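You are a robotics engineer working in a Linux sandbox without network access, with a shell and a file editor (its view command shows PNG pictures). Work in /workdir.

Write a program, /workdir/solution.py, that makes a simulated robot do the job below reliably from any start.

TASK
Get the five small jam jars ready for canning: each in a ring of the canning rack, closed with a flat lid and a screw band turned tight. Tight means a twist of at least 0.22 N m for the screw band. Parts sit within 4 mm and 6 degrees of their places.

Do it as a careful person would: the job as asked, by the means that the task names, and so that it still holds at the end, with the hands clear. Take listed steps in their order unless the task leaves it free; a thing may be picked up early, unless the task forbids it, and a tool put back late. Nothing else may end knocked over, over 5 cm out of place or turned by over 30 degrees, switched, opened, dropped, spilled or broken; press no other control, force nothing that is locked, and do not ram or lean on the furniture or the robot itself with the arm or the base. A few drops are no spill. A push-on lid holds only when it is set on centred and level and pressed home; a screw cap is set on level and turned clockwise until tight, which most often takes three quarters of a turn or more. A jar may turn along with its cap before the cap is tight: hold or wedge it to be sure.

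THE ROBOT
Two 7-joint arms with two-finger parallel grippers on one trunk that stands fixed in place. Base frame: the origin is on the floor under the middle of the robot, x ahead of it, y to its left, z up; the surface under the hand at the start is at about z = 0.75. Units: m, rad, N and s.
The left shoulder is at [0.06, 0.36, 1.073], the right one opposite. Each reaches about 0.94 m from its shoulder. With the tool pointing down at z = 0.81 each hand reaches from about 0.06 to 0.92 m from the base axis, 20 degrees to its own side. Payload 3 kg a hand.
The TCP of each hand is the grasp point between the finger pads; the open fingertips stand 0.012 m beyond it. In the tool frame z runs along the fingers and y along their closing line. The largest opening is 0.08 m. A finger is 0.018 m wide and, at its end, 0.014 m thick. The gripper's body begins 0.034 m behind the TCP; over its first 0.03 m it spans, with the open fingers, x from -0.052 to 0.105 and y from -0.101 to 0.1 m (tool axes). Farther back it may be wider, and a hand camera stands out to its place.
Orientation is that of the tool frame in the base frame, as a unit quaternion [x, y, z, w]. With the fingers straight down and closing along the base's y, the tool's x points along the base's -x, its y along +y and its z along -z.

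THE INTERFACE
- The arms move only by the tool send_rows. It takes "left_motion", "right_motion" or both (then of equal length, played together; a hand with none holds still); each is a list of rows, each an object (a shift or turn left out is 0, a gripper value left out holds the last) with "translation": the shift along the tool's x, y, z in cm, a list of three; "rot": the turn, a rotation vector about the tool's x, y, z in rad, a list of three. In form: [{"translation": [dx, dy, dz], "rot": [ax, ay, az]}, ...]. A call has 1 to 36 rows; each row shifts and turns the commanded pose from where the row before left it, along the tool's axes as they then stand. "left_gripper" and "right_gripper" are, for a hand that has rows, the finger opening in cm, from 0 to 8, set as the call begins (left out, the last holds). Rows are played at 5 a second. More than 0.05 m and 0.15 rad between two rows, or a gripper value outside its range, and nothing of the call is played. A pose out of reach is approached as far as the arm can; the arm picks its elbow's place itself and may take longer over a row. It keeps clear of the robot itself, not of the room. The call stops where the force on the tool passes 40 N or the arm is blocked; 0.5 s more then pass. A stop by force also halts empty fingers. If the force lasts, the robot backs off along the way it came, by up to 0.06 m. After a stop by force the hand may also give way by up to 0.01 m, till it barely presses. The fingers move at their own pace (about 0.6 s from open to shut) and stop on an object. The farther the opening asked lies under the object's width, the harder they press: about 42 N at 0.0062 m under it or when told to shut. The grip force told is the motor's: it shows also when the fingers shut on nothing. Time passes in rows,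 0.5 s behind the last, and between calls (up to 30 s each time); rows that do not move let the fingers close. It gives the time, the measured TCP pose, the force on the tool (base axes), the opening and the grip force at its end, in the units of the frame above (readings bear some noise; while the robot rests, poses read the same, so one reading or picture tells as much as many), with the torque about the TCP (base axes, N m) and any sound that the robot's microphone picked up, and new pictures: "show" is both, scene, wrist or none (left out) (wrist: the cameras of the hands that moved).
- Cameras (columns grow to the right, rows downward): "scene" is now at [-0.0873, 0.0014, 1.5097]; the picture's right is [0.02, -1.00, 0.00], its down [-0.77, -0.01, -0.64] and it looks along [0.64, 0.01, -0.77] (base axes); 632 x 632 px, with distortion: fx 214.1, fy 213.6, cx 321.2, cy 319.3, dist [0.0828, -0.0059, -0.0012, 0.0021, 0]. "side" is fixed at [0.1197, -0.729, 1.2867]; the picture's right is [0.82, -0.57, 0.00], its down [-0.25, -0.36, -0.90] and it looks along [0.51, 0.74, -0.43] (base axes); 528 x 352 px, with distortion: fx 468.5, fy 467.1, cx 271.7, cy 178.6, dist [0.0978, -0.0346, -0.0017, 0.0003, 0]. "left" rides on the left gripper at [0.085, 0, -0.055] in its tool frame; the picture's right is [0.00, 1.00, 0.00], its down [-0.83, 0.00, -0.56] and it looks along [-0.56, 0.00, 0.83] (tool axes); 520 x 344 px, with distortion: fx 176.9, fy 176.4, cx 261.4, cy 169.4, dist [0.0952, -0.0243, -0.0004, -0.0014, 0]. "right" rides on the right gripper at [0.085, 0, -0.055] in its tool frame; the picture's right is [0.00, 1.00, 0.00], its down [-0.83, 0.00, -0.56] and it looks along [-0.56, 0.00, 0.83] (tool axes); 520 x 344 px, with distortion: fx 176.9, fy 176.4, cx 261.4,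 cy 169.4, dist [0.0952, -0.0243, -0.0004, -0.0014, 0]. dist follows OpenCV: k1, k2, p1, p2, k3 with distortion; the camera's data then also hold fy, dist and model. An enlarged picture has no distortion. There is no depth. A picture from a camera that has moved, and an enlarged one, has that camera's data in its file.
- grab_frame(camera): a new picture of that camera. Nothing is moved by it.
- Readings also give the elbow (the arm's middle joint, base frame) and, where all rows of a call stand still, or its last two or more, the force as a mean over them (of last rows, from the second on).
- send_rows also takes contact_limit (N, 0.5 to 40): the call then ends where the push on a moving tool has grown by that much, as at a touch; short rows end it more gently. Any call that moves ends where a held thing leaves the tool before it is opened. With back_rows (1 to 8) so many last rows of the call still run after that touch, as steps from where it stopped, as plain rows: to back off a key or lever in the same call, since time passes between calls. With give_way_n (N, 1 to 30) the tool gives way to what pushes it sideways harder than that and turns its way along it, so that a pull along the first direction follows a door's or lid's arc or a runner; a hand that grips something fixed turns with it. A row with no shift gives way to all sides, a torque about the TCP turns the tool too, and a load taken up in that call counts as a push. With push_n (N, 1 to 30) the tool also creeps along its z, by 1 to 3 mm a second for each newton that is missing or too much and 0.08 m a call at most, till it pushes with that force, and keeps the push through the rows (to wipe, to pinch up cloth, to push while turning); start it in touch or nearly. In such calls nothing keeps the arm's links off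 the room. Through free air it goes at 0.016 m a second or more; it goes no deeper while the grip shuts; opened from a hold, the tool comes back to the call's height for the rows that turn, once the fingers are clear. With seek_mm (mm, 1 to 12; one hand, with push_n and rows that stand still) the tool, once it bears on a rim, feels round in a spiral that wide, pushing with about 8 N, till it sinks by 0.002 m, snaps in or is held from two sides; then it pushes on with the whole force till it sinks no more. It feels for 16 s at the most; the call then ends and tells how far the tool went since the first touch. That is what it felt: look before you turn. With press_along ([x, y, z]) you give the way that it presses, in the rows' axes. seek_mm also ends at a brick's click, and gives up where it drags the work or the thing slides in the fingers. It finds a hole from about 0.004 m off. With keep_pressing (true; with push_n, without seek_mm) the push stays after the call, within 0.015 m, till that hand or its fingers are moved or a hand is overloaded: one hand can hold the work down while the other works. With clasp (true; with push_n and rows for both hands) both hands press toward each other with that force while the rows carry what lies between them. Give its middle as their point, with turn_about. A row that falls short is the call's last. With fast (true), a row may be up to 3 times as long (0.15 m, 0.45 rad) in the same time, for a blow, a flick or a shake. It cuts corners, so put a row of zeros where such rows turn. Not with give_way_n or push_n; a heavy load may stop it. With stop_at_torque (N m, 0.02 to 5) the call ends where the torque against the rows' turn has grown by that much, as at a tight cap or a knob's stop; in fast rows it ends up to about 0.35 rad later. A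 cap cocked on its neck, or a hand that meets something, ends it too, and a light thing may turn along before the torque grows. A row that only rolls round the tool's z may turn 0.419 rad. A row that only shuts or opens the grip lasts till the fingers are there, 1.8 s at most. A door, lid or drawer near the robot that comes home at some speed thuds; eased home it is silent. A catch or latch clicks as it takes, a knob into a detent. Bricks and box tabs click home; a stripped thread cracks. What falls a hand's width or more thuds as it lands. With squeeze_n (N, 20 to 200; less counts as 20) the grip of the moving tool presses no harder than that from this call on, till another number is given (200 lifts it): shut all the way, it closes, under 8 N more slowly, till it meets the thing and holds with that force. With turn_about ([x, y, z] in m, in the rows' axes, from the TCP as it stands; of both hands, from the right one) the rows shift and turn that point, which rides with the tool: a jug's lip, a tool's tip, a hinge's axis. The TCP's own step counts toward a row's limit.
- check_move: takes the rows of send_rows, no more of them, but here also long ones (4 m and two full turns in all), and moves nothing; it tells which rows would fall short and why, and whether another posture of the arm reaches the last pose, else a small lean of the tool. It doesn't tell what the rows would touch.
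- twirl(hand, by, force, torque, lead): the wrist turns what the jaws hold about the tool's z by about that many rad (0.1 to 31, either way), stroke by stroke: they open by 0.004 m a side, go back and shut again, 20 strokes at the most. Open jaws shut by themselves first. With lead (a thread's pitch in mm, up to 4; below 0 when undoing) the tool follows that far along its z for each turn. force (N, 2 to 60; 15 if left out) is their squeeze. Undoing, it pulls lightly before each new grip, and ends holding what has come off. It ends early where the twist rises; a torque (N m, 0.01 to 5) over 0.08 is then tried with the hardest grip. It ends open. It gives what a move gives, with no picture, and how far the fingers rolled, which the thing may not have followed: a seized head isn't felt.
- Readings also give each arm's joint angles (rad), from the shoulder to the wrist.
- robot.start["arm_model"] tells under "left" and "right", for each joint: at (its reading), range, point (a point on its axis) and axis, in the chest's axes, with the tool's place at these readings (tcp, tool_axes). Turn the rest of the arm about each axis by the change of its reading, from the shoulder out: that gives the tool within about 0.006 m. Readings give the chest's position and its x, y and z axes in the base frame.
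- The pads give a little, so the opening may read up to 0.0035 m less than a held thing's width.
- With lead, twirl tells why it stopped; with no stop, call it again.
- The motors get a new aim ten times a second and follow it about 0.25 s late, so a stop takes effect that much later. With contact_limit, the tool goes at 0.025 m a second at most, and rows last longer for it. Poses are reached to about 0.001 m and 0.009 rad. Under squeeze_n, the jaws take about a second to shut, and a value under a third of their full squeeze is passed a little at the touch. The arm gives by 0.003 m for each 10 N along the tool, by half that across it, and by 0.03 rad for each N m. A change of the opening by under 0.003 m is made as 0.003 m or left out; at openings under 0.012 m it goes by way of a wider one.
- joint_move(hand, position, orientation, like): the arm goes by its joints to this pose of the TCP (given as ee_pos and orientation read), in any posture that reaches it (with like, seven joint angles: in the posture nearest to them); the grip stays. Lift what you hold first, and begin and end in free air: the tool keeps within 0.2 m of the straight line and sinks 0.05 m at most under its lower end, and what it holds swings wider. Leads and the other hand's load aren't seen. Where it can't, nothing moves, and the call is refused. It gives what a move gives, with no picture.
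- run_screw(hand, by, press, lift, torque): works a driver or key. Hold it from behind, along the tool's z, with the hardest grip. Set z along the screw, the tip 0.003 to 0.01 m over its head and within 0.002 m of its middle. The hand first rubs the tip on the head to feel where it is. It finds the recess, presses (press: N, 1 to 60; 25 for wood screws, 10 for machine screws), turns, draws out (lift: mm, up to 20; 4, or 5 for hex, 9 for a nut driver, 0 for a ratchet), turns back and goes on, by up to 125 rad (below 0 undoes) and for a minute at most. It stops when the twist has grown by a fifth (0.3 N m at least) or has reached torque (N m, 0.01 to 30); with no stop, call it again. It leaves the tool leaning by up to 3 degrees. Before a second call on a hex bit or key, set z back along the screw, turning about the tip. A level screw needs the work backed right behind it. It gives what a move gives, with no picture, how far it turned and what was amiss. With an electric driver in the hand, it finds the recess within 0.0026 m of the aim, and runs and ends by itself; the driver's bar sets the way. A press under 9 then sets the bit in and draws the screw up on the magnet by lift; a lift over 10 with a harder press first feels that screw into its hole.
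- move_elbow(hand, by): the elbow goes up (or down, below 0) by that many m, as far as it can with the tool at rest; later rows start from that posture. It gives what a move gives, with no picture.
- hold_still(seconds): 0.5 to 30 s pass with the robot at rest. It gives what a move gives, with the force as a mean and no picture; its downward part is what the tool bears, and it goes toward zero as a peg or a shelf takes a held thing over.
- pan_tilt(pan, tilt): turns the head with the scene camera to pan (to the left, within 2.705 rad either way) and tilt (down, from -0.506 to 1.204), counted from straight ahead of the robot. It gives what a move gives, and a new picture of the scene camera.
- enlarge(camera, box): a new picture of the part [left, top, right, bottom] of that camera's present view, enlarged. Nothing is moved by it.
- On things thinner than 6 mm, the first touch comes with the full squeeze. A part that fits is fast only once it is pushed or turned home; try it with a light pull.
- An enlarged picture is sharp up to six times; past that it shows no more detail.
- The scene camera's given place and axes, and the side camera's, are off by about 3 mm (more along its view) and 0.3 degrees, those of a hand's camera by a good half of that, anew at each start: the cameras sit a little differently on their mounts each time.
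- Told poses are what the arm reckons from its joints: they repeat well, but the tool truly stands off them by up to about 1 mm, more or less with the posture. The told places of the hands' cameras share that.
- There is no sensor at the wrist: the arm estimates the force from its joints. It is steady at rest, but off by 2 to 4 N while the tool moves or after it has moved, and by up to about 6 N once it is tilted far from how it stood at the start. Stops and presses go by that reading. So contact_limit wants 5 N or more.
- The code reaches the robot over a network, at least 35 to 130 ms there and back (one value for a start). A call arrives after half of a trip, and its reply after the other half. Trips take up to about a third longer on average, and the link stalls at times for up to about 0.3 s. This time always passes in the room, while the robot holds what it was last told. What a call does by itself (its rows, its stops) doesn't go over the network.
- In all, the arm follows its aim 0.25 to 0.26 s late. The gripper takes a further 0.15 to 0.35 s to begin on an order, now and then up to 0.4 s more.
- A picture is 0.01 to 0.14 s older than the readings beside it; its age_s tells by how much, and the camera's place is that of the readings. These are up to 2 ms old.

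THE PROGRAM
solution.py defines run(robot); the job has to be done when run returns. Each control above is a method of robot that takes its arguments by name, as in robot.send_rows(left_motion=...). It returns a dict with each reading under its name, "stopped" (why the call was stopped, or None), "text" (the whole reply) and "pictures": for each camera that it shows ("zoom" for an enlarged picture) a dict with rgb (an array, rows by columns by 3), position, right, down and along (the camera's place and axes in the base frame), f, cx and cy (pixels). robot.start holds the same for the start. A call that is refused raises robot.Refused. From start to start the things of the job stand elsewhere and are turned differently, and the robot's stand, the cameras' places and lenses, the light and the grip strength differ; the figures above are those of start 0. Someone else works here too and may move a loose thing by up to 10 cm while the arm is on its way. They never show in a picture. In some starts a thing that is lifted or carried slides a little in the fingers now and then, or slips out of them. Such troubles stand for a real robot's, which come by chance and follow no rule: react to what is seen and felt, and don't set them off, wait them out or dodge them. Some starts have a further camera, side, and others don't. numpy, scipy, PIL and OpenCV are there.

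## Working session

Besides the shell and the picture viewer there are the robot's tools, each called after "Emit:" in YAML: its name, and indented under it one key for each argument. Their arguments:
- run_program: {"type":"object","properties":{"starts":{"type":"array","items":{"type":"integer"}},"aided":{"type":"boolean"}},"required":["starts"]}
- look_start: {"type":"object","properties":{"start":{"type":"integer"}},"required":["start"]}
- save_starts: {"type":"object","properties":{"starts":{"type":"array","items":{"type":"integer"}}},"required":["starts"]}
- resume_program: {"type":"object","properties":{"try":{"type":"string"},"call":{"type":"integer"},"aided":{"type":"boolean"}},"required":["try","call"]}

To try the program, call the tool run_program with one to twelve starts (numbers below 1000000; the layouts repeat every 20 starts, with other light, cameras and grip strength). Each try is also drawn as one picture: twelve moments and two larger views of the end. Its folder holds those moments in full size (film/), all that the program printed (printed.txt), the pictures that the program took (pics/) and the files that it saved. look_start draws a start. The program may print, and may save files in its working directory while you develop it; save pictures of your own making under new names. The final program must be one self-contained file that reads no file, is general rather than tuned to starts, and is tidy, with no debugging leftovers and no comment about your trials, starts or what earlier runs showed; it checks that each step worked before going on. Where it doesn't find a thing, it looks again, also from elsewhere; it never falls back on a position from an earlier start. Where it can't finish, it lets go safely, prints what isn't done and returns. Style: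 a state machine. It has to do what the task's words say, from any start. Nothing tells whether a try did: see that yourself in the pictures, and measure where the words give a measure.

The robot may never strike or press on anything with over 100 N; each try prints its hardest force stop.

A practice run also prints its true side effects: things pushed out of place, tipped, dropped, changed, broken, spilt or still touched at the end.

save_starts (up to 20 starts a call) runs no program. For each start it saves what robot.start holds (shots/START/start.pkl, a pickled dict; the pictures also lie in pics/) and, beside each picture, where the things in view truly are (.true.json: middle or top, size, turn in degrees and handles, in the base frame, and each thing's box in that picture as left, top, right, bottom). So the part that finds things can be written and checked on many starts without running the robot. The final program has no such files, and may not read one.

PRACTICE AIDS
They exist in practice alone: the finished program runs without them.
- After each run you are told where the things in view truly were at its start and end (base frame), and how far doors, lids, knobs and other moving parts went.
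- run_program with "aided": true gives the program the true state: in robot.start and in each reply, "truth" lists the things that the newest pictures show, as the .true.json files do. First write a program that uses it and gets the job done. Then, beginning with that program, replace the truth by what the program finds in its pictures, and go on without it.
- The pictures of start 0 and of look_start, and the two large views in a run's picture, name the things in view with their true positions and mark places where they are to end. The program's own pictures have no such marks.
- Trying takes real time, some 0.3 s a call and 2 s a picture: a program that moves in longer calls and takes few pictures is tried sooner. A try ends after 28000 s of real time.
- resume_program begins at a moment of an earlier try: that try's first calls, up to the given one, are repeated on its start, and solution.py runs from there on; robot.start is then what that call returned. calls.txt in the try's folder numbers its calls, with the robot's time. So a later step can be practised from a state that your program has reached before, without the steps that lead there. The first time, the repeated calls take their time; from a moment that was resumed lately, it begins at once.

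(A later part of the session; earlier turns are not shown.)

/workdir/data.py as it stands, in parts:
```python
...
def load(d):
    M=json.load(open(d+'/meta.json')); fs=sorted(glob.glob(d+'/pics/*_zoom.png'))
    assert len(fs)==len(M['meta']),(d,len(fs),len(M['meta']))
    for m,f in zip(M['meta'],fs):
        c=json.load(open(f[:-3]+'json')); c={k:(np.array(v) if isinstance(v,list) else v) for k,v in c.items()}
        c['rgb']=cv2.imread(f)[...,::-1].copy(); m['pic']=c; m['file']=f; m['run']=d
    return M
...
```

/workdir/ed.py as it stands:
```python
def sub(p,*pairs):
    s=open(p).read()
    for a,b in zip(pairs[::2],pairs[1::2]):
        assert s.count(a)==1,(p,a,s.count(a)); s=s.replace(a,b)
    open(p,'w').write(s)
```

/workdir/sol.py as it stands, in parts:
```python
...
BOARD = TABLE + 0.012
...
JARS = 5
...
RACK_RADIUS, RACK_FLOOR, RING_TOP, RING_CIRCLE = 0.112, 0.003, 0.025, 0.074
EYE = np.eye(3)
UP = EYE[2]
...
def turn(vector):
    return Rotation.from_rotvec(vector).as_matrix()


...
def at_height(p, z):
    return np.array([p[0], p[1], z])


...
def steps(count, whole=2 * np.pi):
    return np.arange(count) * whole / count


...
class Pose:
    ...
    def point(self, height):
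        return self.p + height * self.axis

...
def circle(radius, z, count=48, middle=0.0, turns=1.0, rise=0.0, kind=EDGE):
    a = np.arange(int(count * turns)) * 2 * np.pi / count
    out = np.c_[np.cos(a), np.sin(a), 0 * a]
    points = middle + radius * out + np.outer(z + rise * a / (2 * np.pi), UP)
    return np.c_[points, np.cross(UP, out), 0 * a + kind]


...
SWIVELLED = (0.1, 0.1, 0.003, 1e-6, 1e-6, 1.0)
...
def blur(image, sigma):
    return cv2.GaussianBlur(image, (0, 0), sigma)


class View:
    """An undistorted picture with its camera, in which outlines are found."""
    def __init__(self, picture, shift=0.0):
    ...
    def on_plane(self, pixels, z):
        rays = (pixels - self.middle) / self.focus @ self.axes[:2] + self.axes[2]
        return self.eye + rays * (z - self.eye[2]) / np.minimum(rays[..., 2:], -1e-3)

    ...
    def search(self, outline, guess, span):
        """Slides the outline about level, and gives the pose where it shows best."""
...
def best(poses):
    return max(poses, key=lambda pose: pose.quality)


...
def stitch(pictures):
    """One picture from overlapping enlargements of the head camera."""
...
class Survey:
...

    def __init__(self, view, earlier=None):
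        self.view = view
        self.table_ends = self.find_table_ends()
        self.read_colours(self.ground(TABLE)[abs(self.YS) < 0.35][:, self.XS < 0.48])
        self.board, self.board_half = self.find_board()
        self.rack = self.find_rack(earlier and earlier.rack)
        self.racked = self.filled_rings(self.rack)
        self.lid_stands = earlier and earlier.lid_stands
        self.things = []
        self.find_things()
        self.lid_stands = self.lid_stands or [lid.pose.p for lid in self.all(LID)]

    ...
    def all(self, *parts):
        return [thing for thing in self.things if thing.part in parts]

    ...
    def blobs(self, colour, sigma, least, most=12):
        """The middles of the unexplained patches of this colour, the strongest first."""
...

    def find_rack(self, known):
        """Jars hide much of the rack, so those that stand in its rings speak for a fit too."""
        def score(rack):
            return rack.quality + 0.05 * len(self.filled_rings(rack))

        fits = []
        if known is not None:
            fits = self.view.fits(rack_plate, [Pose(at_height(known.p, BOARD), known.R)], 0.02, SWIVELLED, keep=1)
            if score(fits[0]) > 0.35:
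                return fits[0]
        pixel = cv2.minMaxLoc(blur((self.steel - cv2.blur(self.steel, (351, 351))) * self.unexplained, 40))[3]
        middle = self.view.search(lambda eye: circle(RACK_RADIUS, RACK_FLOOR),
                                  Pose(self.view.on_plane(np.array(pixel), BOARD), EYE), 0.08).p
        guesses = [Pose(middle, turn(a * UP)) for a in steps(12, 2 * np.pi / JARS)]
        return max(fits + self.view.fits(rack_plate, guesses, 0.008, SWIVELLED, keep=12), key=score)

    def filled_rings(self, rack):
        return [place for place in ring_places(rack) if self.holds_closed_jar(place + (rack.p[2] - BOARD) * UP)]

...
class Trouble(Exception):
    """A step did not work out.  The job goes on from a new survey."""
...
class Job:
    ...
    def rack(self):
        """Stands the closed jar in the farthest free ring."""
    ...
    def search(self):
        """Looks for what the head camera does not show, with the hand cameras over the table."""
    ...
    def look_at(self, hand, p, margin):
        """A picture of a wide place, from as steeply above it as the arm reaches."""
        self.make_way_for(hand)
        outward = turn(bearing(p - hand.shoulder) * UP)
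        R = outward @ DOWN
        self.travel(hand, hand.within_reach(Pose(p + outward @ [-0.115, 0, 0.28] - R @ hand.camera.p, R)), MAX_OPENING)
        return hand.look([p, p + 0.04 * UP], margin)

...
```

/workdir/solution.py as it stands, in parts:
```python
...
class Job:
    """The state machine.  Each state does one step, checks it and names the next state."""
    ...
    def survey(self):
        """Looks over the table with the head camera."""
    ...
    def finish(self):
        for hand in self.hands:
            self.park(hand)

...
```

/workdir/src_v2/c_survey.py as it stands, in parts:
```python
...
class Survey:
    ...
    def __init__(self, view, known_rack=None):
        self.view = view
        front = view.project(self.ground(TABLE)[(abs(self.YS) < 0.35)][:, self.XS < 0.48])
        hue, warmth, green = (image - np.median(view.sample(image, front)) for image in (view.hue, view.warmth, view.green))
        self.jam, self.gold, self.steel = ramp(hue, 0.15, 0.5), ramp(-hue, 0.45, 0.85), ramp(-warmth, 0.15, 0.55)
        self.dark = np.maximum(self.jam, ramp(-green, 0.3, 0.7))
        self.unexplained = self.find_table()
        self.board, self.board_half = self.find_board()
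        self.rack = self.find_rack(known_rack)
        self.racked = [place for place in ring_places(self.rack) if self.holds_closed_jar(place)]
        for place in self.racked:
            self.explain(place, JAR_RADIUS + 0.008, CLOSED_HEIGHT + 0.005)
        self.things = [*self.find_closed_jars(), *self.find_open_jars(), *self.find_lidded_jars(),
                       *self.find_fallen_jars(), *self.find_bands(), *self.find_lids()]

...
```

View /workdir/v/a.png

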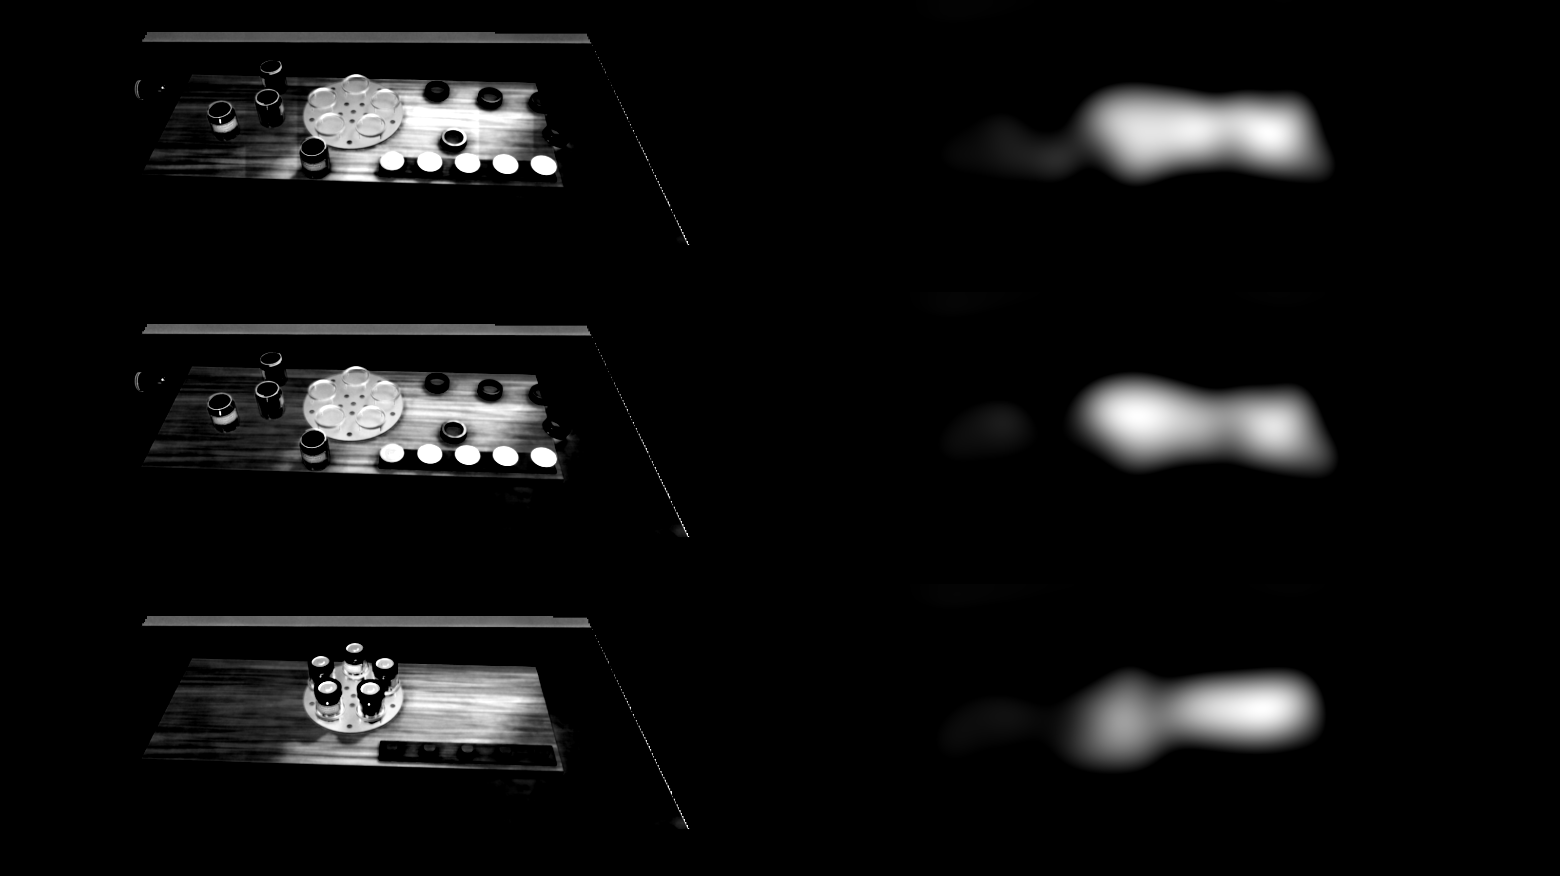

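```bash
cd /workdir; grep -n "def search" -A32 src/b_vision.py; grep -n "def fits" -A22 src/b_vision.py; grep -n "def look" -A22 src/e_hand.py; grep -n "Survey" dev.py res.py src/*.py; cat sol.py build.sh; cat ed.py; sed -n 1,25p src/f_job.py
```

```text
165:    def search(self, outline, guess, span):
166-        """Slides the outline about level, and gives the pose where it shows best."""
167-        points, _, normals, kinds, per_mm = self.curves(outline, guess)
168-        line = np.linspace(-span, span, 2 * int(span / 0.0015) + 1)
169-        shifts = np.stack(np.meshgrid(line, line, [0.0]), axis=-1).reshape(-1, 3)
170-        c = self.contrast(self.project(points[::2] + shifts[:, None]), normals[::2], kinds[::2], per_mm, True)
171-        scores = (c / (c + 3 * FAINT)).mean(axis=1)
172-        return Pose(guess.p + shifts[scores.argmax()], guess.R, scores.max())
173-
174-    def refine(self, outline, pose, freedom):
175-        """Draws the outline onto the curves next to it; the quality is the share that lies on them."""
176-        stiffness, moved = 1 / np.square(freedom), np.zeros(6)
177-        for reach_mm in (2.5, 2.5, 2, 1.5, 1.5, 1, 1, 0.7, 0.7):
178-            points, pixels, normals, kinds, per_mm = self.curves(outline, pose)
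179-            d = np.linspace(-1, 1, 21) * max(reach_mm * per_mm, 2)
180-            c = self.contrast(pixels + d[:, None, None] * normals, normals, kinds, per_mm)
181-            i = np.arange(len(points))
182-            k = np.clip((c / (c + 4 * FAINT) * np.exp(-(d / d[-1]) ** 2)[:, None]).argmax(axis=0), 1, 19)
183-            for _ in range(3):
184-                k = np.clip(k + np.argmax([c[k - 1, i], c[k, i], c[k + 1, i]], axis=0) - 1, 1, 19)
185-            before, peak, after = c[k - 1, i], c[k, i], c[k + 1, i]
186-            found = peak >= np.maximum(before, after)
187-            bend = np.minimum(2 * (before - 2 * peak + after), -1e-9)
188-            offset = d[k] + found * (d[1] - d[0]) * (before - after) / bend
189-            weight = found * peak / (peak + FAINT) / (1 + (offset / (0.35 * d[-1])) ** 2) ** 2
190-            pivot = points.mean(axis=0)
191-            ways = [*EYE] + [np.cross(axis, points - pivot) for axis in EYE]
192-            J = np.array([np.sum((self.project(points + 1e-5 * way) - pixels) * normals, axis=1) for way in ways]) / 1e-5
193-            step = np.linalg.solve((J * weight) @ J.T + np.diag(stiffness), J @ (weight * offset) - stiffness * moved)
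194-            moved += step
195-            Q = turn(step[3:])
196-            pose = Pose(pivot + Q @ (pose.p - pivot) + step[:3], Q @ pose.R, weight.mean())
197-        return pose
199:    def fits(self, outline, guesses, span, freedom, keep):
200-        found = sorted((self.search(outline, guess, span) for guess in guesses), key=lambda f: -f.quality)
201-        return [self.refine(outline, f, freedom) for f in found[:keep]]
202-
203-    def locate(self, outline, guesses, span, freedom, keep=4):
204-        return best(self.fits(outline, guesses, span, freedom, keep))
205-
206-
207-def best(poses):
208-    return max(poses, key=lambda pose: pose.quality)
209-
210-
211-def centred(middle, height, turns):
212-    """Poses of a part of this height with its middle at this point."""
213-    return [Pose(middle - R[:, 2] * height / 2, R) for R in turns]
214-
215-
216-def spun(turns, count):
217-    return [R @ turn(a * UP) for R in turns for a in steps(count)]
186:    def look(self, points, margin):
187-        """An enlarged picture that holds these points, each with this margin around it."""
188-        camera = self.pose.then(self.camera)
189-        d = (np.atleast_2d(points) - camera.p) @ camera.R
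190-        slope, half = d[:, :2] / d[:, 2:], margin * norm(d)[:, None] / d[:, 2:] ** 2
191-        low, high = self.lens["f"] * (slope - half).min(axis=0), self.lens["f"] * (slope + half).max(axis=0)
192-        size = self.picture_size * np.clip(max((high - low) / self.picture_size), 0.2, 1)
193-        corner = np.clip([self.lens["cx"], self.lens["cy"]] + (low + high - size) / 2, 0, self.picture_size - size)
194-        box = [int(v) for v in (*corner, *(corner + size))]
195-        picture = self.robot.enlarge(camera=self.side, box=box)["pictures"]["zoom"]
196-        return View(picture, 0.0 if self.camera_error is None else -self.pose.R @ self.camera_error)
197-
198-
199-# ---------------------------------------------------------------- room for the hands
200-
201-class Room:
202-    """The things on the table as upright cylinders."""
203-
204-    def __init__(self, survey, apart_from=None):
205-        self.survey = survey
206-        cylinders = [(*survey.rack.p[:2], RACK_RADIUS, BOARD + RING_TOP)]
207-        cylinders += [(*p[:2], JAR_RADIUS, p[2] + CLOSED_HEIGHT) for p in survey.racked]
208-        cylinders += [(*p[:2], 0.036, LID_STAND) for p in survey.lid_stands
dev.py:54:_add = Survey.add
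dev.py:57:Survey.add = _add2
dev.py:58:_sv = Survey.__init__
dev.py:63:Survey.__init__ = _survey
src/c_survey.py:27:class Survey:
src/f_job.py:92:        seen = Survey(View(stitch(pictures)), self.seen)
"""Closes five jam jars with lid and screw band and stands them in the canning rack.

Each jar is brought to a free spot on the table, gets its lid and band there, is tightened
between both hands and then goes into the farthest free ring.  The head camera finds the
things, the hand cameras measure them.  Units are m, rad, N and s in the base frame.
"""
import itertools
from dataclasses import dataclass, replace

import cv2
import numpy as np
from scipy.spatial.transform import Rotation

# The workplace.  A part's own frame lies in the middle of its underside, z along its axis.
TABLE = 0.75
BOARD = TABLE + 0.012
LID_STAND = BOARD + 0.017
JARS = 5
JAR_RADIUS, JAR_HEIGHT, CLOSED_HEIGHT = 0.028, 0.074, 0.0775
THREAD_PITCH = 0.005
LID_RADIUS, LID_HEIGHT, LID_SEAT = 0.024, 0.004, 0.072
BAND_RADIUS, BAND_HEIGHT, BAND_SEAT = 0.0275, 0.015, 0.0625
RACK_RADIUS, RACK_FLOOR, RING_TOP, RING_CIRCLE = 0.112, 0.003, 0.025, 0.074

EYE = np.eye(3)
UP = EYE[2]
DEG = np.pi / 180


# ---------------------------------------------------------------- geometry

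def turn(vector):
    return Rotation.from_rotvec(vector).as_matrix()


def turn_between(R0, R1):
    """The rotation vector that takes R0 to R1, in R0's axes."""
    return Rotation.from_matrix(R0.T @ R1).as_rotvec()


def norm(v):
    return np.linalg.norm(v, axis=-1)


def unit(v):
    return v / (norm(v)[..., None] + 1e-12)


def level(angle):
    return np.array([np.cos(angle), np.sin(angle), 0.0])


def bearing(v):
    return np.arctan2(v[1], v[0])


def at_height(p, z):
    return np.array([p[0], p[1], z])


def swing(a, b):
    """The shortest rotation that takes direction a to direction b."""
    axis = np.cross(a, b)
    return turn(unit(axis) * np.arctan2(norm(axis), a @ b))


def ramp(x, low, high):
    return np.clip((x - low) / (high - low), 0, 1)


def steps(count, whole=2 * np.pi):
    return np.arange(count) * whole / count


@dataclass(eq=False)
class Pose:
    p: np.ndarray
    R: np.ndarray
    quality: float = 0.0

    @property
    def axis(self):
        return self.R[:, 2]

    @property
    def tilt(self):
        return np.arccos(np.clip(self.axis[2], -1, 1))

    @property
    def lies(self):
        return self.tilt > 45 * DEG

    def point(self, height):
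        return self.p + height * self.axis

    def moved(self, shift):
        return Pose(self.p + shift, self.R, self.quality)

    def then(self, other):
        return Pose(self.p + self.R @ other.p, self.R @ other.R, other.quality)

    def inverse(self):
        return Pose(-self.R.T @ self.p, self.R.T, self.quality)

    def upright(self):
        return Pose(self.p, swing(self.axis, UP) @ self.R, self.quality)


@dataclass(frozen=True)
class Part:
    """A kind of part and how it is taken: the TCP's height over its underside, the width read, the opening."""
    name: str
    radius: float
    height: float
    grip_height: float
    width: float
    opening: float


OPEN_JAR = Part("open jar", JAR_RADIUS, JAR_HEIGHT, 0.050, 0.0555, 0.074)
LIDDED_JAR = replace(OPEN_JAR, name="jar with a lid", height=LID_SEAT + LID_HEIGHT)
CLOSED_JAR = replace(OPEN_JAR, name="closed jar", height=CLOSED_HEIGHT)
JAR_BY_BAND = replace(CLOSED_JAR, grip_height=0.076, width=0.0538, opening=0.068)
JAR_KINDS = (CLOSED_JAR, LIDDED_JAR, OPEN_JAR)
LID = Part("lid", LID_RADIUS, LID_HEIGHT, 0.011, 0.047, 0.062)
FLAT_LID = replace(LID, grip_height=0.0125)
BAND = Part("band", BAND_RADIUS, BAND_HEIGHT, BAND_HEIGHT, 0.0538, 0.066)


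@dataclass(eq=False)
class Thing:
    """A part on the table.  Of a jar that does not stand, the survey knows only the middle."""
    part: Part
    pose: Pose
    stands: bool = True

    @property
    def middle(self):
        return self.pose.point(self.part.height / 2)

    def bounds(self):
        """The radius and the top of an upright cylinder that holds it."""
        if not self.stands:
            return 0.046, self.middle[2] + 0.05
        return self.part.radius, self.pose.p[2] + self.part.height + self.part.radius * np.sin(self.pose.tilt)


# ---------------------------------------------------------------- outlines of the parts
# An outline takes the camera's place in the part's frame and gives the visible curves as
# rows of (point, tangent, kind of curve).

EDGE, BRIGHT_LINE = 0, 1


def circle(radius, z, count=48, middle=0.0, turns=1.0, rise=0.0, kind=EDGE):
    a = np.arange(int(count * turns)) * 2 * np.pi / count
    out = np.c_[np.cos(a), np.sin(a), 0 * a]
    points = middle + radius * out + np.outer(z + rise * a / (2 * np.pi), UP)
    return np.c_[points, np.cross(UP, out), 0 * a + kind]


def facing(curve, eye):
    return np.sum(np.cross(curve[:, 3:6], UP) * unit(eye - curve[:, :3]), axis=1)


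def near_side(curve, eye):
    return curve[facing(curve, eye) > 0.15]


def flanks(radius, low, high, count, eye):
    spread = np.arccos(min(1.0, radius / norm(eye[:2])))
    return np.array([[*(radius * level(bearing(eye) + side * spread) + z * UP), *UP, EDGE]
                     for side in (-1, 1) for z in np.linspace(low, high, count)])


def around(radius, first=0.0):
    return [radius * level(a + first) for a in steps(JARS)]


def jar_mouth(eye):
    """The white thread, without the part of it that the jam hides."""
    thread = circle(0.0233, 0.0638, 72, turns=1.4, rise=THREAD_PITCH, kind=BRIGHT_LINE)
    toward, climb = facing(thread, eye), unit(eye - thread[:, :3])[:, 2]
    over_jam = thread[:, 2] + 0.002 * climb / np.maximum(-toward, 1e-3) > 0.0675
    return thread[(toward > 0) | (over_jam & (climb > 0.2))]


def jar_neck(eye):
    return near_side(jar_mouth(eye), eye)


def jar_body(eye):
    return np.vstack([flanks(JAR_RADIUS, 0.005, 0.052, 20, eye), near_side(circle(0.027, 0.002), eye)])


def jar_side(eye):
    return np.vstack([jar_mouth(eye), jar_body(eye), flanks(0.0225, 0.062, 0.073, 4, eye)])


def lid_top(eye):
    return np.vstack([circle(LID_RADIUS, LID_HEIGHT, 64), circle(0.01895, LID_HEIGHT, 32),
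                      circle(0.0169, 0.0033, 24), circle(0.0068, 0.0042, 8)])


def band_top(eye):
    return np.vstack([circle(0.0261, BAND_HEIGHT, 64), circle(0.0203, BAND_HEIGHT, 64),
                      near_side(circle(0.0271, 0.001), eye)])


def raised(outline, height, eye):
    return outline(eye - height * UP) + np.r_[height * UP, 0, 0, 0, 0]


def lidded_top(eye):
    return raised(lid_top, LID_SEAT, eye)


def closed_top(eye):
    return raised(band_top, BAND_SEAT, eye)


def closed_side(eye):
    rims = [near_side(circle(0.0268, z), eye) for z in (BAND_SEAT, CLOSED_HEIGHT)]
    return np.vstack([jar_body(eye), flanks(0.0268, BAND_SEAT, CLOSED_HEIGHT, 8, eye)] + rims)


def rack_plate(eye):
    holes = [0.0] + around(0.030, np.pi / JARS) + around(0.094, np.pi / JARS)
    return np.vstack([circle(RACK_RADIUS, RACK_FLOOR, 96)] + [circle(0.0057, RACK_FLOOR, 10, h) for h in holes])


# How far a fit may move from its guess: x, y, z and the turns about x, y, z.
LEVEL = (0.1, 0.1, 0.001, 1e-6, 1e-6, 1e-6)
FLAT = (0.1, 0.1, 0.02, 1e-6, 1e-6, 1e-6)
TILTED = (0.1, 0.1, 0.02, 0.3, 0.3, 1e-6)
SWIVELLED = (0.1, 0.1, 0.003, 1e-6, 1e-6, 1.0)
TUMBLED = (0.1, 0.1, 0.02, 0.1, 0.1, 1.0)
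FAINT = 0.02
LEANS = [turn(16 * DEG * level(a)) for a in steps(8)]


# ---------------------------------------------------------------- pictures

def blur(image, sigma):
    return cv2.GaussianBlur(image, (0, 0), sigma)


class View:
    """An undistorted picture with its camera, in which outlines are found."""

    def __init__(self, picture, shift=0.0):
        self.rgb = picture["rgb"].astype(np.float32)
        self.eye = np.array(picture["position"]) + shift
        self.axes = Rotation.from_matrix([picture["right"], picture["down"], picture["along"]]).as_matrix()
        self.focus = picture["f"]
        self.middle = np.array([picture["cx"], picture["cy"]])
        self.light = blur(self.rgb.mean(axis=2), 8) + 8
        red, green, blue = np.log(blur(self.rgb, 1) + 6).transpose(2, 0, 1)
        self.hue, self.warmth, self.redness, self.green = red - 2 * green + blue, red - blue, red - green, green
        self.tensors = {}

    def project(self, points):
        d = (points - self.eye) @ self.axes.T
        return self.middle + self.focus * d[..., :2] / np.maximum(d[..., 2:], 1e-3)

    def on_plane(self, pixels, z):
        rays = (pixels - self.middle) / self.focus @ self.axes[:2] + self.axes[2]
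        return self.eye + rays * (z - self.eye[2]) / np.minimum(rays[..., 2:], -1e-3)

    @staticmethod
    def sample(image, pixels):
        grid = pixels.reshape(-1, pixels.shape[-2], 2).astype(np.float32)
        return cv2.remap(image, grid, None, cv2.INTER_LINEAR).reshape(pixels.shape[:-1] + image.shape[2:])

    def tensor(self, kind, sigma):
        """The local line or edge contrast as a 2 x 2 tensor for each pixel."""
        key = (kind, round(sigma, 1))
        if key not in self.tensors:
            if kind == BRIGHT_LINE:
                blue = blur(self.rgb[..., 2], sigma) * sigma ** 2 / 4
                parts = [-cv2.Sobel(blue, -1, *order) / self.light for order in ((2, 0), (1, 1), (0, 2))]
            else:
                soft = blur(self.rgb, sigma) * np.float32(np.hypot(sigma, 1) / 8)
                gx, gy = (cv2.Sobel(soft, -1, *order) / self.light[..., None] for order in ((1, 0), (0, 1)))
                parts = [(a * b).mean(axis=2) for a, b in ((gx, gx), (gx, gy), (gy, gy))]
            self.tensors[key] = np.dstack(parts)
        return self.tensors[key]

    def contrast(self, pixels, normals, kinds, per_mm, coarse=False):
        """How strongly a curve with these normals shows at these pixels."""
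        result = np.zeros(pixels.shape[:-1])
        for kind in np.unique(kinds):
            chosen = kinds == kind
            width = (0.8 if coarse else 0.5) if kind == BRIGHT_LINE else (0.6 if coarse else 0.2)
            t = self.sample(self.tensor(kind, max(0.8, round(width * per_mm * 4) / 4)), pixels[..., chosen, :])
            nx, ny = normals[chosen].T
            across = t[..., 0] * nx * nx + 2 * t[..., 1] * nx * ny + t[..., 2] * ny * ny
            along = abs(t[..., 0] + t[..., 2] - across)
< truncated lines 380-1408 >
...  # ------------------------------------------------------------ moving

    def travel(self, hand, goal, opening=None):
        """Brings an empty hand to the goal, over the top of everything."""
        if points_down(goal) and points_down(hand.pose) and (hand.parked or hand.wound_up):
            self.swing_over(hand, goal)
        start, points = hand.pose, hand_points(MAX_OPENING)
        ends = [pose.moved(max(0, OVER_ALL - pose.p[2] - (points @ pose.R[2]).min()) * UP) for pose in (start, goal)]
        if norm((goal.p - start.p)[:2]) < 0.03 and norm(turn_between(start.R, goal.R)) < 0.3:
            hand.move(goal, opening=opening)
            return
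        via = []
        if points_down(start) != points_down(goal):
            way = hand.way(*ends)
            half = way[len(way) // 2]
            via = [half.moved(max(0, PAST_SHOULDER - half.p[0]) * EYE[0])]
        up, down = ([end] if end.p[2] > pose.p[2] + 0.002 else [] for end, pose in zip(ends, (start, goal)))
        hand.move(*up, *via, *down, goal, opening=opening)

    def swing_over(self, hand, goal):
        start, over = (hand.within_reach(pose.moved(max(0, SWING_HEIGHT - pose.p[2]) * UP)) for pose in (hand.pose, goal))
        if hand.pose.p[2] < SWING_HEIGHT - 0.005:
            hand.send(hand.rows([hand.pose.moved(max(0, OVER_ALL + FINGERTIP - hand.pose.p[2]) * UP), start]))
        if hand.pose.p[2] < OVER_ALL:
            raise Trouble(f"the {hand.side} hand does not come up")
        try:
            hand.swing_to(over)
        except self.robot.Refused:
            hand.move(over)

    def park(self, hand):
        if not hand.parked:
            if not points_down(hand.pose):
                self.travel(hand, hand.home)
            self.swing_over(hand, hand.home)

    def make_way_for(self, hand):
        self.park(self.right if hand is self.left else self.left)

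    def carry(self, hand, goal):
        """Brings a load to the goal as low as the things on the way allow."""
        start, room = hand.pose, self.room()
        points = np.vstack([hand_points(hand.opening), hand.load.points()])
        enough = np.clip(min(room.clearance(pose, points) for pose in (start, goal)) - 0.001, 0.005, 0.012)
        lane = [None] + [np.array([0.42, y, 0]) for y in (start.p[1], goal.p[1])]
        ways = []
        for rise, via in itertools.product(np.arange(0, 0.16, 0.015), lane):
            z = max(start.p[2], goal.p[2]) + rise
            stops = [Pose(at_height(pose.p, z), pose.R) for pose in (start, goal)]
            if via is not None:
                straight = hand.way(*stops)
                stops.insert(1, Pose(at_height(via, z), straight[len(straight) // 2].R))
            poses = [pose for a, b in zip(stops, stops[1:]) for pose in hand.way(a, b, step=0.02)]
            if max(hand.stretch(pose) for pose in poses) < MAX_STRETCH + 0.004:
                ways.append((min(room.clearance(pose, points) for pose in poses), stops))
                if ways[-1][0] > enough:
                    break
        gap, stops = max(ways, key=lambda way: way[0], default=(-1, []))
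        if gap < OVERLAP:
            raise Trouble(f"there is no free way for the {hand.load.grip.name}")
        hand.move(*stops, goal, step=0.03)

    def holding_at(self, hand, p, R=None):
        """The hand's pose that stands its load upright at p, with the least turn from R or from where it is."""
        held = Pose(p, (hand.pose.R if R is None else R) @ hand.load.in_hand.R)
        return held.upright().then(hand.load.in_hand.inverse())

    def resting(self, hand, spot):
        """The hand's pose at which its load rests on this spot."""
        tilt = hand.load.tilt
        if tilt > 45 * DEG:
            return self.holding_at(hand, spot, turn(hand.sign * 90 * DEG * UP) @ turn(tilt * EYE[1]) @ DOWN)
        if tilt < -45 * DEG:
            return Pose(spot + JAR_RADIUS * UP, turn(-hand.sign * 45 * DEG * UP) @ turn((tilt + np.pi / 2) * EYE[1]) @ DOWN)
        roll = np.clip(hand.roll(hand.pose), -2, 2)
        if abs(tilt) > 5 * DEG:   # the fingers lean toward the shoulder, which keeps the wrist bent
            roll = hand.sign * (45 if tilt > 0 else -115) * DEG
        return self.holding_at(hand, spot, turn((hand.middle_yaw(spot) + roll) * UP) @ turn(tilt * EYE[1]) @ DOWN)

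    # ------------------------------------------------------------ looking

    def look_at(self, hand, p, margin):
        """A picture of a wide place, from as steeply above it as the arm reaches."""
        self.make_way_for(hand)
        outward = turn(bearing(p - hand.shoulder) * UP)
        R = outward @ DOWN
        self.travel(hand, hand.within_reach(Pose(p + outward @ [-0.115, 0, 0.28] - R @ hand.camera.p, R)), MAX_OPENING)
        return hand.look([p, p + 0.04 * UP], margin)

    def approach(self, hands, thing, grip=None, tilts=None, roll=None):
        """Goes over the thing and looks, until it shows where a hand is about to take it."""
        room = self.room(thing)
        plan = self.plan(hands, grip or thing.part, thing.pose, room, tilts, roll)
        for _ in range(4):
            hand = self.back_from(plan)
            seen = find(hand.look([thing.pose.p, thing.pose.point(thing.part.height)], 0.06), thing)
            other = any_near(seen.middle, self.seen.racked, 0.015) or grip and (seen.part != thing.part or seen.pose.lies)
            if seen.pose.quality < SEEN or other:
                self.misses.append(thing.middle)
                raise Trouble(f"the {thing.part.name} is not where it was")
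            thing.part, thing.pose = seen.part, seen.pose if seen.pose.tilt > 5 * DEG else on_its_floor(seen)
            if thing.pose.lies:
                plan = self.plan(hands, thing.part, thing.pose, room)
                self.make_way_for(plan.hand)
                self.swing_over(plan.hand, plan.pose)
                self.back_from(plan)
                return plan
            how = FLAT_LID if thing.part == LID and thing.pose.p[2] < BOARD + 0.008 else grip or thing.part
            before, plan = plan, self.plan([hand], how, thing.pose, room, tilts, hand.roll(plan.pose))
            if norm(plan.pose.p - before.pose.p) < 0.015 and norm(turn_between(plan.pose.R, before.pose.R)) < 12 * DEG:
                return plan
        self.misses.append(thing.middle)
        raise Trouble(f"the {thing.part.name} does not show the same twice")

    def back_from(self, plan):
        """Brings the plan's hand to where it looks at the part from; not straight above it, where it shows only glare."""
        back = LOOK_BACK + max(0.0, plan.grip.height - plan.grip.grip_height)
        aside = 50 * DEG * np.sign(plan.hand.roll(plan.pose)) if 12 * DEG < plan.tilt < 45 * DEG else 0.0
        self.make_way_for(plan.hand)
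        self.travel(plan.hand, Pose(plan.pose.point(-back), plan.pose.R @ turn(aside * UP)), plan.grip.opening)
        return plan.hand

    def note_jar(self, seen):
        if seen.quality < SEEN:
            self.misses.append(self.jar.middle)
            raise Trouble("the jar is not where it stood")
        self.jar.pose = Pose(at_height(seen.p, TABLE), EYE)

    def see_jar(self, hand, roll):
        self.travel(hand, hand.upright(self.jar.pose.point(JAR_HEIGHT + 0.05), roll), MAX_OPENING)
        jar = find_standing_jar(hand.look(self.jar.pose.point(JAR_HEIGHT), 0.05), self.jar)
        self.note_jar(jar.pose)
        self.jar.part = jar.part
        return jar.pose

    def calibrate(self, hand):
        """Finds how far the hand's camera sits off its told place, from two opposite views of the jar."""
        self.make_way_for(hand)
        if hand.camera_error is not None:
            return
        (p0, R0), (p1, R1) = ((self.see_jar(hand, roll * hand.sign).p, hand.pose.R) for roll in (-90 * DEG, 90 * DEG))
        if norm(p0 - p1) > 0.014:
            raise Trouble("the jar has moved between two looks")
        self.jar.pose = Pose(at_height((p0 + p1) / 2, TABLE), EYE)
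        hand.camera_error = (R0.T @ (p0 - self.jar.pose.p) + R1.T @ (p1 - self.jar.pose.p)) / 2

    def measure_load(self, hand, view, outline, trusted=0.0):
        """Measures how the load sits between the fingers.  A fit below the trusted quality only confirms it."""
        seen = find_near(view, outline, hand.pose.then(hand.load.in_hand), rises=(0.002, 0.0, -0.002, -0.005))
        if seen.quality < FAINTLY_SEEN:
            raise Trouble(f"the {hand.load.grip.name} has moved in the fingers")
        if seen.quality > trusted:
            hand.load.in_hand = hand.pose.inverse().then(seen)

    def hover(self, hand, outline, roll):
        """Holds the load over the jar and measures both in one picture."""
        top = self.jar.pose.point(JAR_HEIGHT)
        self.carry(hand, hand.upright(top + (0.05 + hand.load.grip.grip_height) * UP, roll))
        view = hand.look([hand.pose.point(0.005), top], 0.036)
        self.measure_load(hand, view, outline)
        self.note_jar(find_neck(view, self.jar))

    def see_band(self, hand, roll):
        """Looks at the band on the jar from above."""
        goal = hand.upright(self.jar.pose.point(CLOSED_HEIGHT + 0.035), roll)
        if norm(hand.pose.p - goal.p) < 0.06:
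            hand.move(Pose(goal.p, hand.pose.R), opening=BAND.opening)
            hand.spin(roll - hand.roll(hand.pose))
        self.travel(hand, goal, BAND.opening)
        view = hand.look(self.jar.pose.point(JAR_HEIGHT), 0.05)
        band = find_near(view, band_top, self.jar.pose.moved(BAND_SEAT * UP), 0.015, (0.0, 0.005))
        band = stood_up(band, BAND_HEIGHT / 2)
        self.note_jar(band)
        return band

    def see_rack(self, hand):
        """Measures the rack from above and tells whether it showed."""
        middle = at_height(self.seen.rack.p, BOARD)
        guesses = [Pose(middle, turn(a * UP)) for a in steps(48, 2 * np.pi / JARS)]
        rack = self.look_at(hand, middle, 0.125).locate(rack_plate, guesses, 0.02, SWIVELLED, keep=5)
        shows = rack.quality > SEEN - 0.03 * len(self.seen.racked)
        if shows:
            self.seen.rack = rack
        return shows

    # ------------------------------------------------------------ taking and putting

    def close_on(self, hand, grip, thing, tool):
        """Comes down along the tool and shuts the fingers on the thing."""
        above = Pose(tool.point(-FINGERTIP - 0.01 - max(0.0, grip.height - grip.grip_height)), tool.R)
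        hand.move(above, opening=grip.opening, step=0.03)
        hand.settle(above, 0.0015)
        if hand.feel(tool, 0.003, step=0.005) > 0.003:
            self.misses.append(thing.middle)
            raise Trouble(f"the fingers met something at the {grip.name}")
        hand.settle(tool, 0.001)
        hand.grip(0)
        if not hand.holds(grip):
            self.misses.append(thing.middle)
            raise Trouble(f"the fingers did not shut on the {grip.name}")
        hand.load = Load(thing, grip, hand.pose.inverse().then(thing.pose), hand.pose)
        hand.load.in_hand.p[1] = 0.0

    def take(self, plan, thing):
        hand = plan.hand
        self.close_on(hand, plan.grip, thing, plan.pose)
        self.seen.things = [other for other in self.seen.things if other is not thing]
        hand.move(hand.pose.moved(0.025 * UP), step=0.015)

    def set_down(self, hand, spot):
        """Puts the load on this spot of the table.  A jar held from the side is turned upright on the way."""
        load, goal = hand.load, self.resting(hand, spot)
        if load.tilt > 45 * DEG:
            self.carry(hand, Pose(spot + 0.1 * UP, DOWN))
            hand.move(Pose(hand.pose.p, goal.R), goal.moved(0.02 * UP), step=0.025)
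        else:
            self.carry(hand, goal.moved(0.02 * UP))
        load.refuge = goal
        hand.feel(goal.moved(-0.006 * UP), 0.009, 6, 0.003)
        self.release(hand)
        load.thing.pose, load.thing.stands = Pose(spot, EYE), load.tilt > -45 * DEG
        self.seen.things.append(load.thing)
        hand.move(Pose(hand.pose.point(-0.05), hand.pose.R))

    def lower_into_ring(self, hand, seat):
        """Lets the held jar down.  Where it catches on the ring, tries again a little to the side."""
        for shift in [0.0] + around(0.002):
            over = seat.moved(shift + (RING_TOP + 0.001) * UP)
            hand.move(over)
            hand.settle(over)
            if hand.feel(seat.moved(shift - 0.004 * UP), 0.008) < 0.012:
                return
        raise Trouble("the jar does not go into its ring")

    def release(self, hand):
        opening, hand.load = hand.load.grip.opening, None
        hand.grip(opening)

    # ------------------------------------------------------------ screwing

    def stroke(self, hand, angle):
        """Turns the held band clockwise about its own axis, pressing it on, and lets go."""
        held, count = hand.load.in_hand, int(angle / 0.135) + 1
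        rows = [{"rot": (-held.axis * angle / count).tolist()}] * count
        hand.send(rows, push_n=SCREW_PUSH, turn_about=held.point(BAND_HEIGHT / 2).tolist())
        hand.send([{"translation": [0, 0, -100 * GIVE * SCREW_PUSH]}])
        self.release(hand)

    def twist(self, top, side):
        """Turns the band in small steps against the other hand, until that hand bears the twist."""
        def torque():
            self.readings.update(self.robot.hold_still(seconds=0.5))
            return -side.reading("torque")[2]

        start = top.pose
        for _ in range(4):
            free = torque()
            side.grip(0)
            if not side.holds(OPEN_JAR):
                raise Trouble("the left hand does not hold the jar")
            for _ in range(22):
                top.spin(-2.5 * DEG)
                loaded = torque()
                if loaded - free > TWIST:
                    break
            side.grip(MAX_OPENING)
            if loaded - max(free, torque()) > 0.9 * TWIST:
                return True
            top.move(start)
        return False


def run(robot):
    Job(robot).run()
#!/bin/sh
cd /workdir && cat src/[a-y]_*.py > sol.py && cat sol.py $1 > solution.py
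def sub(p,*pairs):
    s=open(p).read()
    for a,b in zip(pairs[::2],pairs[1::2]):
        assert s.count(a)==1,(p,a,s.count(a)); s=s.replace(a,b)
    open(p,'w').write(s)


# ---------------------------------------------------------------- the job

@dataclass(eq=False)
class Load:
    """What a hand holds, how it sits there, and the hand's pose at which it may be let go."""
    thing: Thing
    grip: Part
    in_hand: Pose
    refuge: Pose

    @property
    def tilt(self):
        return np.arctan2(self.in_hand.axis[0], -self.in_hand.axis[2])

    def points(self):
        """Points on its outside, with room for it to slide down in the fingers."""
        rims = np.vstack([circle(self.grip.radius, z, 12)[:, :3] for z in (-0.012, self.grip.height)])
        return rims @ self.in_hand.R.T + self.in_hand.p


@dataclass(eq=False)
class Plan:
    hand: Hand
```

```bash
cd /workdir; cp sol.py sol_old.py; sed -n 56,64p dev.py; python3 - <<'E'
from ed import sub
sub('src/c_survey.py',
'''class Survey:
''','''def rack_fits(view, p):
    """Fits of the rack with its middle up to 8 cm from this point."""
    middle = view.search(lambda eye: circle(RACK_RADIUS, RACK_FLOOR), Pose(p, EYE), 0.08).p
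    guesses = [Pose(middle, turn(a * UP)) for a in steps(12, 2 * np.pi / JARS)]
    return view.fits(rack_plate, guesses, 0.008, SWIVELLED, keep=12)


class Survey:
''',
'''    def __init__(self, view, earlier=None):
''','''    def __init__(self, view, known_rack=None, lid_stands=None):
''',
'''        self.rack = self.find_rack(earlier and earlier.rack)
''','''        self.rack = self.find_rack(known_rack)
        self.rack_shows = self.rack.quality >= 0.15
''',
'''        self.lid_stands = earlier and earlier.lid_stands
''','''        self.lid_stands = lid_stands
''',
'''    def find_rack(self, known):
        """Jars hide much of the rack, so those that stand in its rings speak for a fit too."""
        def score(rack):
            return rack.quality + 0.05 * len(self.filled_rings(rack))

        fits = []
        if known is not None:
            fits = self.view.fits(rack_plate, [Pose(at_height(known.p, BOARD), known.R)], 0.02, SWIVELLED, keep=1)
            if score(fits[0]) > 0.35:
                return fits[0]
        pixel = cv2.minMaxLoc(blur((self.steel - cv2.blur(self.steel, (351, 351))) * self.unexplained, 40))[3]
        middle = self.view.search(lambda eye: circle(RACK_RADIUS, RACK_FLOOR),
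                                  Pose(self.view.on_plane(np.array(pixel), BOARD), EYE), 0.08).p
        guesses = [Pose(middle, turn(a * UP)) for a in steps(12, 2 * np.pi / JARS)]
        return max(fits + self.view.fits(rack_plate, guesses, 0.008, SWIVELLED, keep=12), key=score)
''','''    def rack_tries(self, known):
        """Fits of the rack where it was, then at one grey patch after the other, since glare looks grey too."""
        if known is not None:
            yield self.view.fits(rack_plate, [Pose(at_height(known.p, BOARD), known.R)], 0.02, SWIVELLED, keep=1)
        for pixel in self.blobs(self.steel - cv2.blur(self.steel, (351, 351)), 40, -np.inf, most=5):
            yield rack_fits(self.view, self.view.on_plane(pixel, BOARD))

    def find_rack(self, known):
        """Jars hide much of the rack, so those that stand in its rings speak for a fit too."""
        scores = {}
        for fits in self.rack_tries(known):
            scores.update({rack: rack.quality + 0.05 * len(self.filled_rings(rack)) for rack in fits})
            if max(scores.values()) > 0.35:
                break
        return max(scores, key=scores.get)
''')
sub('src/f_job.py',
'''        seen = Survey(View(stitch(pictures)), self.seen)
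        if seen.rack.quality < 0.15:
            raise Trouble("the rack does not show")
''','''        view, lid_stands = View(stitch(pictures)), self.seen and self.seen.lid_stands
        seen = Survey(view, self.seen and self.seen.rack, lid_stands)
        if not seen.rack_shows:
            seen = Survey(view, self.look_for_rack(seen.board), lid_stands)
        if not seen.rack_shows:
            raise Trouble("the rack does not show")
''',
'''    # ------------------------------------------------------------ taking and putting
''','''    def look_for_rack(self, board):
        """The best fit of the rack in pictures from above the board."""
        places = [at_height(board.p, BOARD) + [0.04, y, 0] for y in (0.12, 0.0, -0.12)]
        return best([rack for p in places for rack in rack_fits(self.look_at(self.left, p, 0.2), p)])

    # ------------------------------------------------------------ taking and putting
''')
E
cat src/[a-y]_*.py > sol.py
cat > g2.py <<'E'
import sol, sol_old, data, glob, pickle, sys, time, numpy as np
S=pickle.load(open('first_surveys.pkl','rb'))
def pics(d,k):
    fs=sorted(glob.glob(d+'/pics/*_zoom.png'),key=lambda f:int(f.split('/')[-1].split('_')[0]))
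    return sol.stitch([data.pic(f) for f in fs[k:k+3 or None]])
todo=[(d[-3:],lambda d=d:pics(d,0)) for d in sorted(glob.glob('runs/029_*')+glob.glob('runs/030_*'))]+[(st,lambda st=st:S[st]) for st in sorted(S)]
gain=float(sys.argv[2])
bad=0;n_=0
for st,f in todo[int(sys.argv[1])::int(sys.argv[3])]:
    P=f(); P=dict(P,rgb=np.clip(P['rgb']*gain,0,255))
    t=time.time(); s=sol.Survey(sol.View(P)); t=time.time()-t
    n=(len(s.all(sol.OPEN_JAR)),len(s.all(sol.CLOSED_JAR,sol.LIDDED_JAR)),len(s.all(sol.BAND)),len(s.all(sol.LID)),len(s.racked)); n_+=1
    if n!=(5,0,5,5,0) or abs(s.board_half[1]-0.416)>0.012 or s.rack.quality<0.35: print(st,n,s.board_half.round(3),s.rack.p.round(3),round(s.rack.quality,2),round(t,1),flush=True)
print('done',n_)
E
nproc; (python3 g2.py 0 1.0 2 > g2a.txt 2>&1 & python3 g2.py 1 1.0 2 > g2b.txt 2>&1; wait); cat g2a.txt g2b.txt
```

```text
    _add(self, view); print(f"  add pic{_D['pic']}", *_things(self)); _D['fits'].append(dict(pic=_D['pic'], name='add', eye=view.eye, truth=_D['truth']))
Survey.add = _add2
_sv = Survey.__init__
def _survey(self, *a, **k):
    _sv(self, *a, **k)
    print(f"  survey pic{_D['pic']} rack{_mm(self.rack.p[:2])} q{self.rack.quality:.2f} racked{len(self.racked)}", *_things(self))
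    _D['fits'].append(dict(pic=_D['pic'], name='survey', truth=_D['truth']))
Survey.__init__ = _survey
_plan = Job.plan
2
216 (5, 0, 5, 5, 0) [0.158 0.411] [0.706 0.044 0.76 ] 0.31 7.6
228 (5, 0, 5, 5, 0) [0.162 0.417] [0.813 0.088 0.764] 0.34 8.4
122 (5, 0, 5, 5, 0) [0.158 0.41 ] [0.7   0.075 0.761] 0.29 7.7
done 51
210 (5, 0, 5, 5, 0) [0.158 0.413] [ 0.698 -0.023  0.763] 0.3 7.8
235 (5, 0, 5, 5, 0) [0.162 0.419] [0.794 0.066 0.765] 0.35 8.6
124 (5, 0, 5, 6, 0) [0.158 0.413] [0.764 0.039 0.759] 0.45 3.4
136 (5, 0, 5, 5, 0) [0.158 0.413] [0.709 0.042 0.762] 0.31 7.5
197 (5, 0, 5, 7, 0) [0.162 0.416] [ 0.743 -0.057  0.762] 0.46 3.0
done 50
```

```bash
cd /workdir; (python3 g2.py 0 1.2 2 > g2a.txt 2>&1 & python3 g2.py 0 0.6 2 > g2b.txt 2>&1; wait); echo bright; cat g2a.txt; echo dark; cat g2b.txt; python3 - <<'E'
import sol, data, glob, numpy as np
r=[]
for d in sorted(glob.glob('runs/02[349]_*')+glob.glob('runs/030_*')):
    fs=sorted(glob.glob(d+'/pics/*_zoom.png'),key=lambda f:int(f.split('/')[-1].split('_')[0]))
    P=sol.stitch([data.pic(f) for f in fs[:3]])
    c=P['rgb'][170:370,350:1150]
    r.append((round(float(c.mean())),round(float((c[...,0]>250).mean()),2),d[-3:]))
print(sorted(r))
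E
```

```text
bright
216 (5, 0, 5, 5, 0) [0.158 0.411] [0.706 0.044 0.759] 0.31 6.9
220 (5, 0, 4, 5, 0) [0.159 0.414] [0.615 0.237 0.762] 0.11 7.8
228 (5, 0, 5, 5, 0) [0.162 0.417] [0.813 0.088 0.764] 0.34 7.1
122 (5, 0, 5, 5, 0) [0.158 0.41 ] [0.7   0.075 0.761] 0.29 6.8
185 (5, 0, 5, 6, 0) [0.164 0.423] [ 0.695 -0.001  0.766] 0.43 3.2
done 51
dark
216 (5, 0, 5, 5, 0) [0.158 0.411] [0.706 0.044 0.76 ] 0.31 6.7
82 (5, 0, 4, 5, 0) [0.161 0.416] [0.708 0.082 0.764] 0.49 2.8
122 (5, 0, 4, 5, 0) [0.158 0.41 ] [0.7   0.075 0.761] 0.29 6.9
done 51
[(112, 0.0, '168'), (118, 0.0, '235'), (119, 0.0, '183'), (122, 0.01, '162'), (123, 0.0, '213'), (124, 0.0, '225'), (125, 0.03, '179'), (126, 0.0, '186'), (126, 0.0, '232'), (127, 0.0, '191'), (127, 0.0, '216'), (129, 0.01, '223'), (130, 0.0, '190'), (131, 0.0, '175'), (131, 0.02, '197'), (132, 0.0, '172'), (133, 0.02, '209'), (137, 0.0, '218'), (138, 0.0, '237'), (139, 0.02, '185'), (139, 0.03, '198'), (141, 0.0, '184'), (142, 0.0, '173'), (143, 0.0, '234'), (144, 0.0, '160'), (147, 0.03, '227'), (149, 0.0, '167'), (149, 0.0, '176'), (149, 0.0, '181'), (152, 0.0, '239'), (153, 0.01, '210'), (154, 0.03, '201'), (155, 0.04, '228'), (156, 0.0, '194'), (158, 0.03, '169'), (158, 0.1, '211'), (160, 0.11, '206'), (161, 0.04, '202'), (164, 0.08, '204'), (185, 0.47, '220')]
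```

```bash
cd /workdir; cat > force_rack.py <<'E'


_find_rack = Survey.find_rack
Survey.find_rack = lambda self, known: Pose(np.array([0.6, -0.25, BOARD]), EYE) if known is None else _find_rack(self, known)


def run(robot):
    job = Job(robot)
    look = job.look_for_rack
    def looked(board):
        rack = look(board)
        print("hand camera", rack.p.round(3), round(rack.quality, 2))
        return rack
    job.look_for_rack = looked
    print(job.survey().__name__, job.seen.rack.p.round(3), round(job.seen.rack.quality, 2), [t.part.name for t in job.seen.things])
    job.finish()
E
./build.sh force_rack.py; tail -3 solution.py
```

```text
    job.look_for_rack = looked
    print(job.survey().__name__, job.seen.rack.p.round(3), round(job.seen.rack.quality, 2), [t.part.name for t in job.seen.things])
    job.finish()
```

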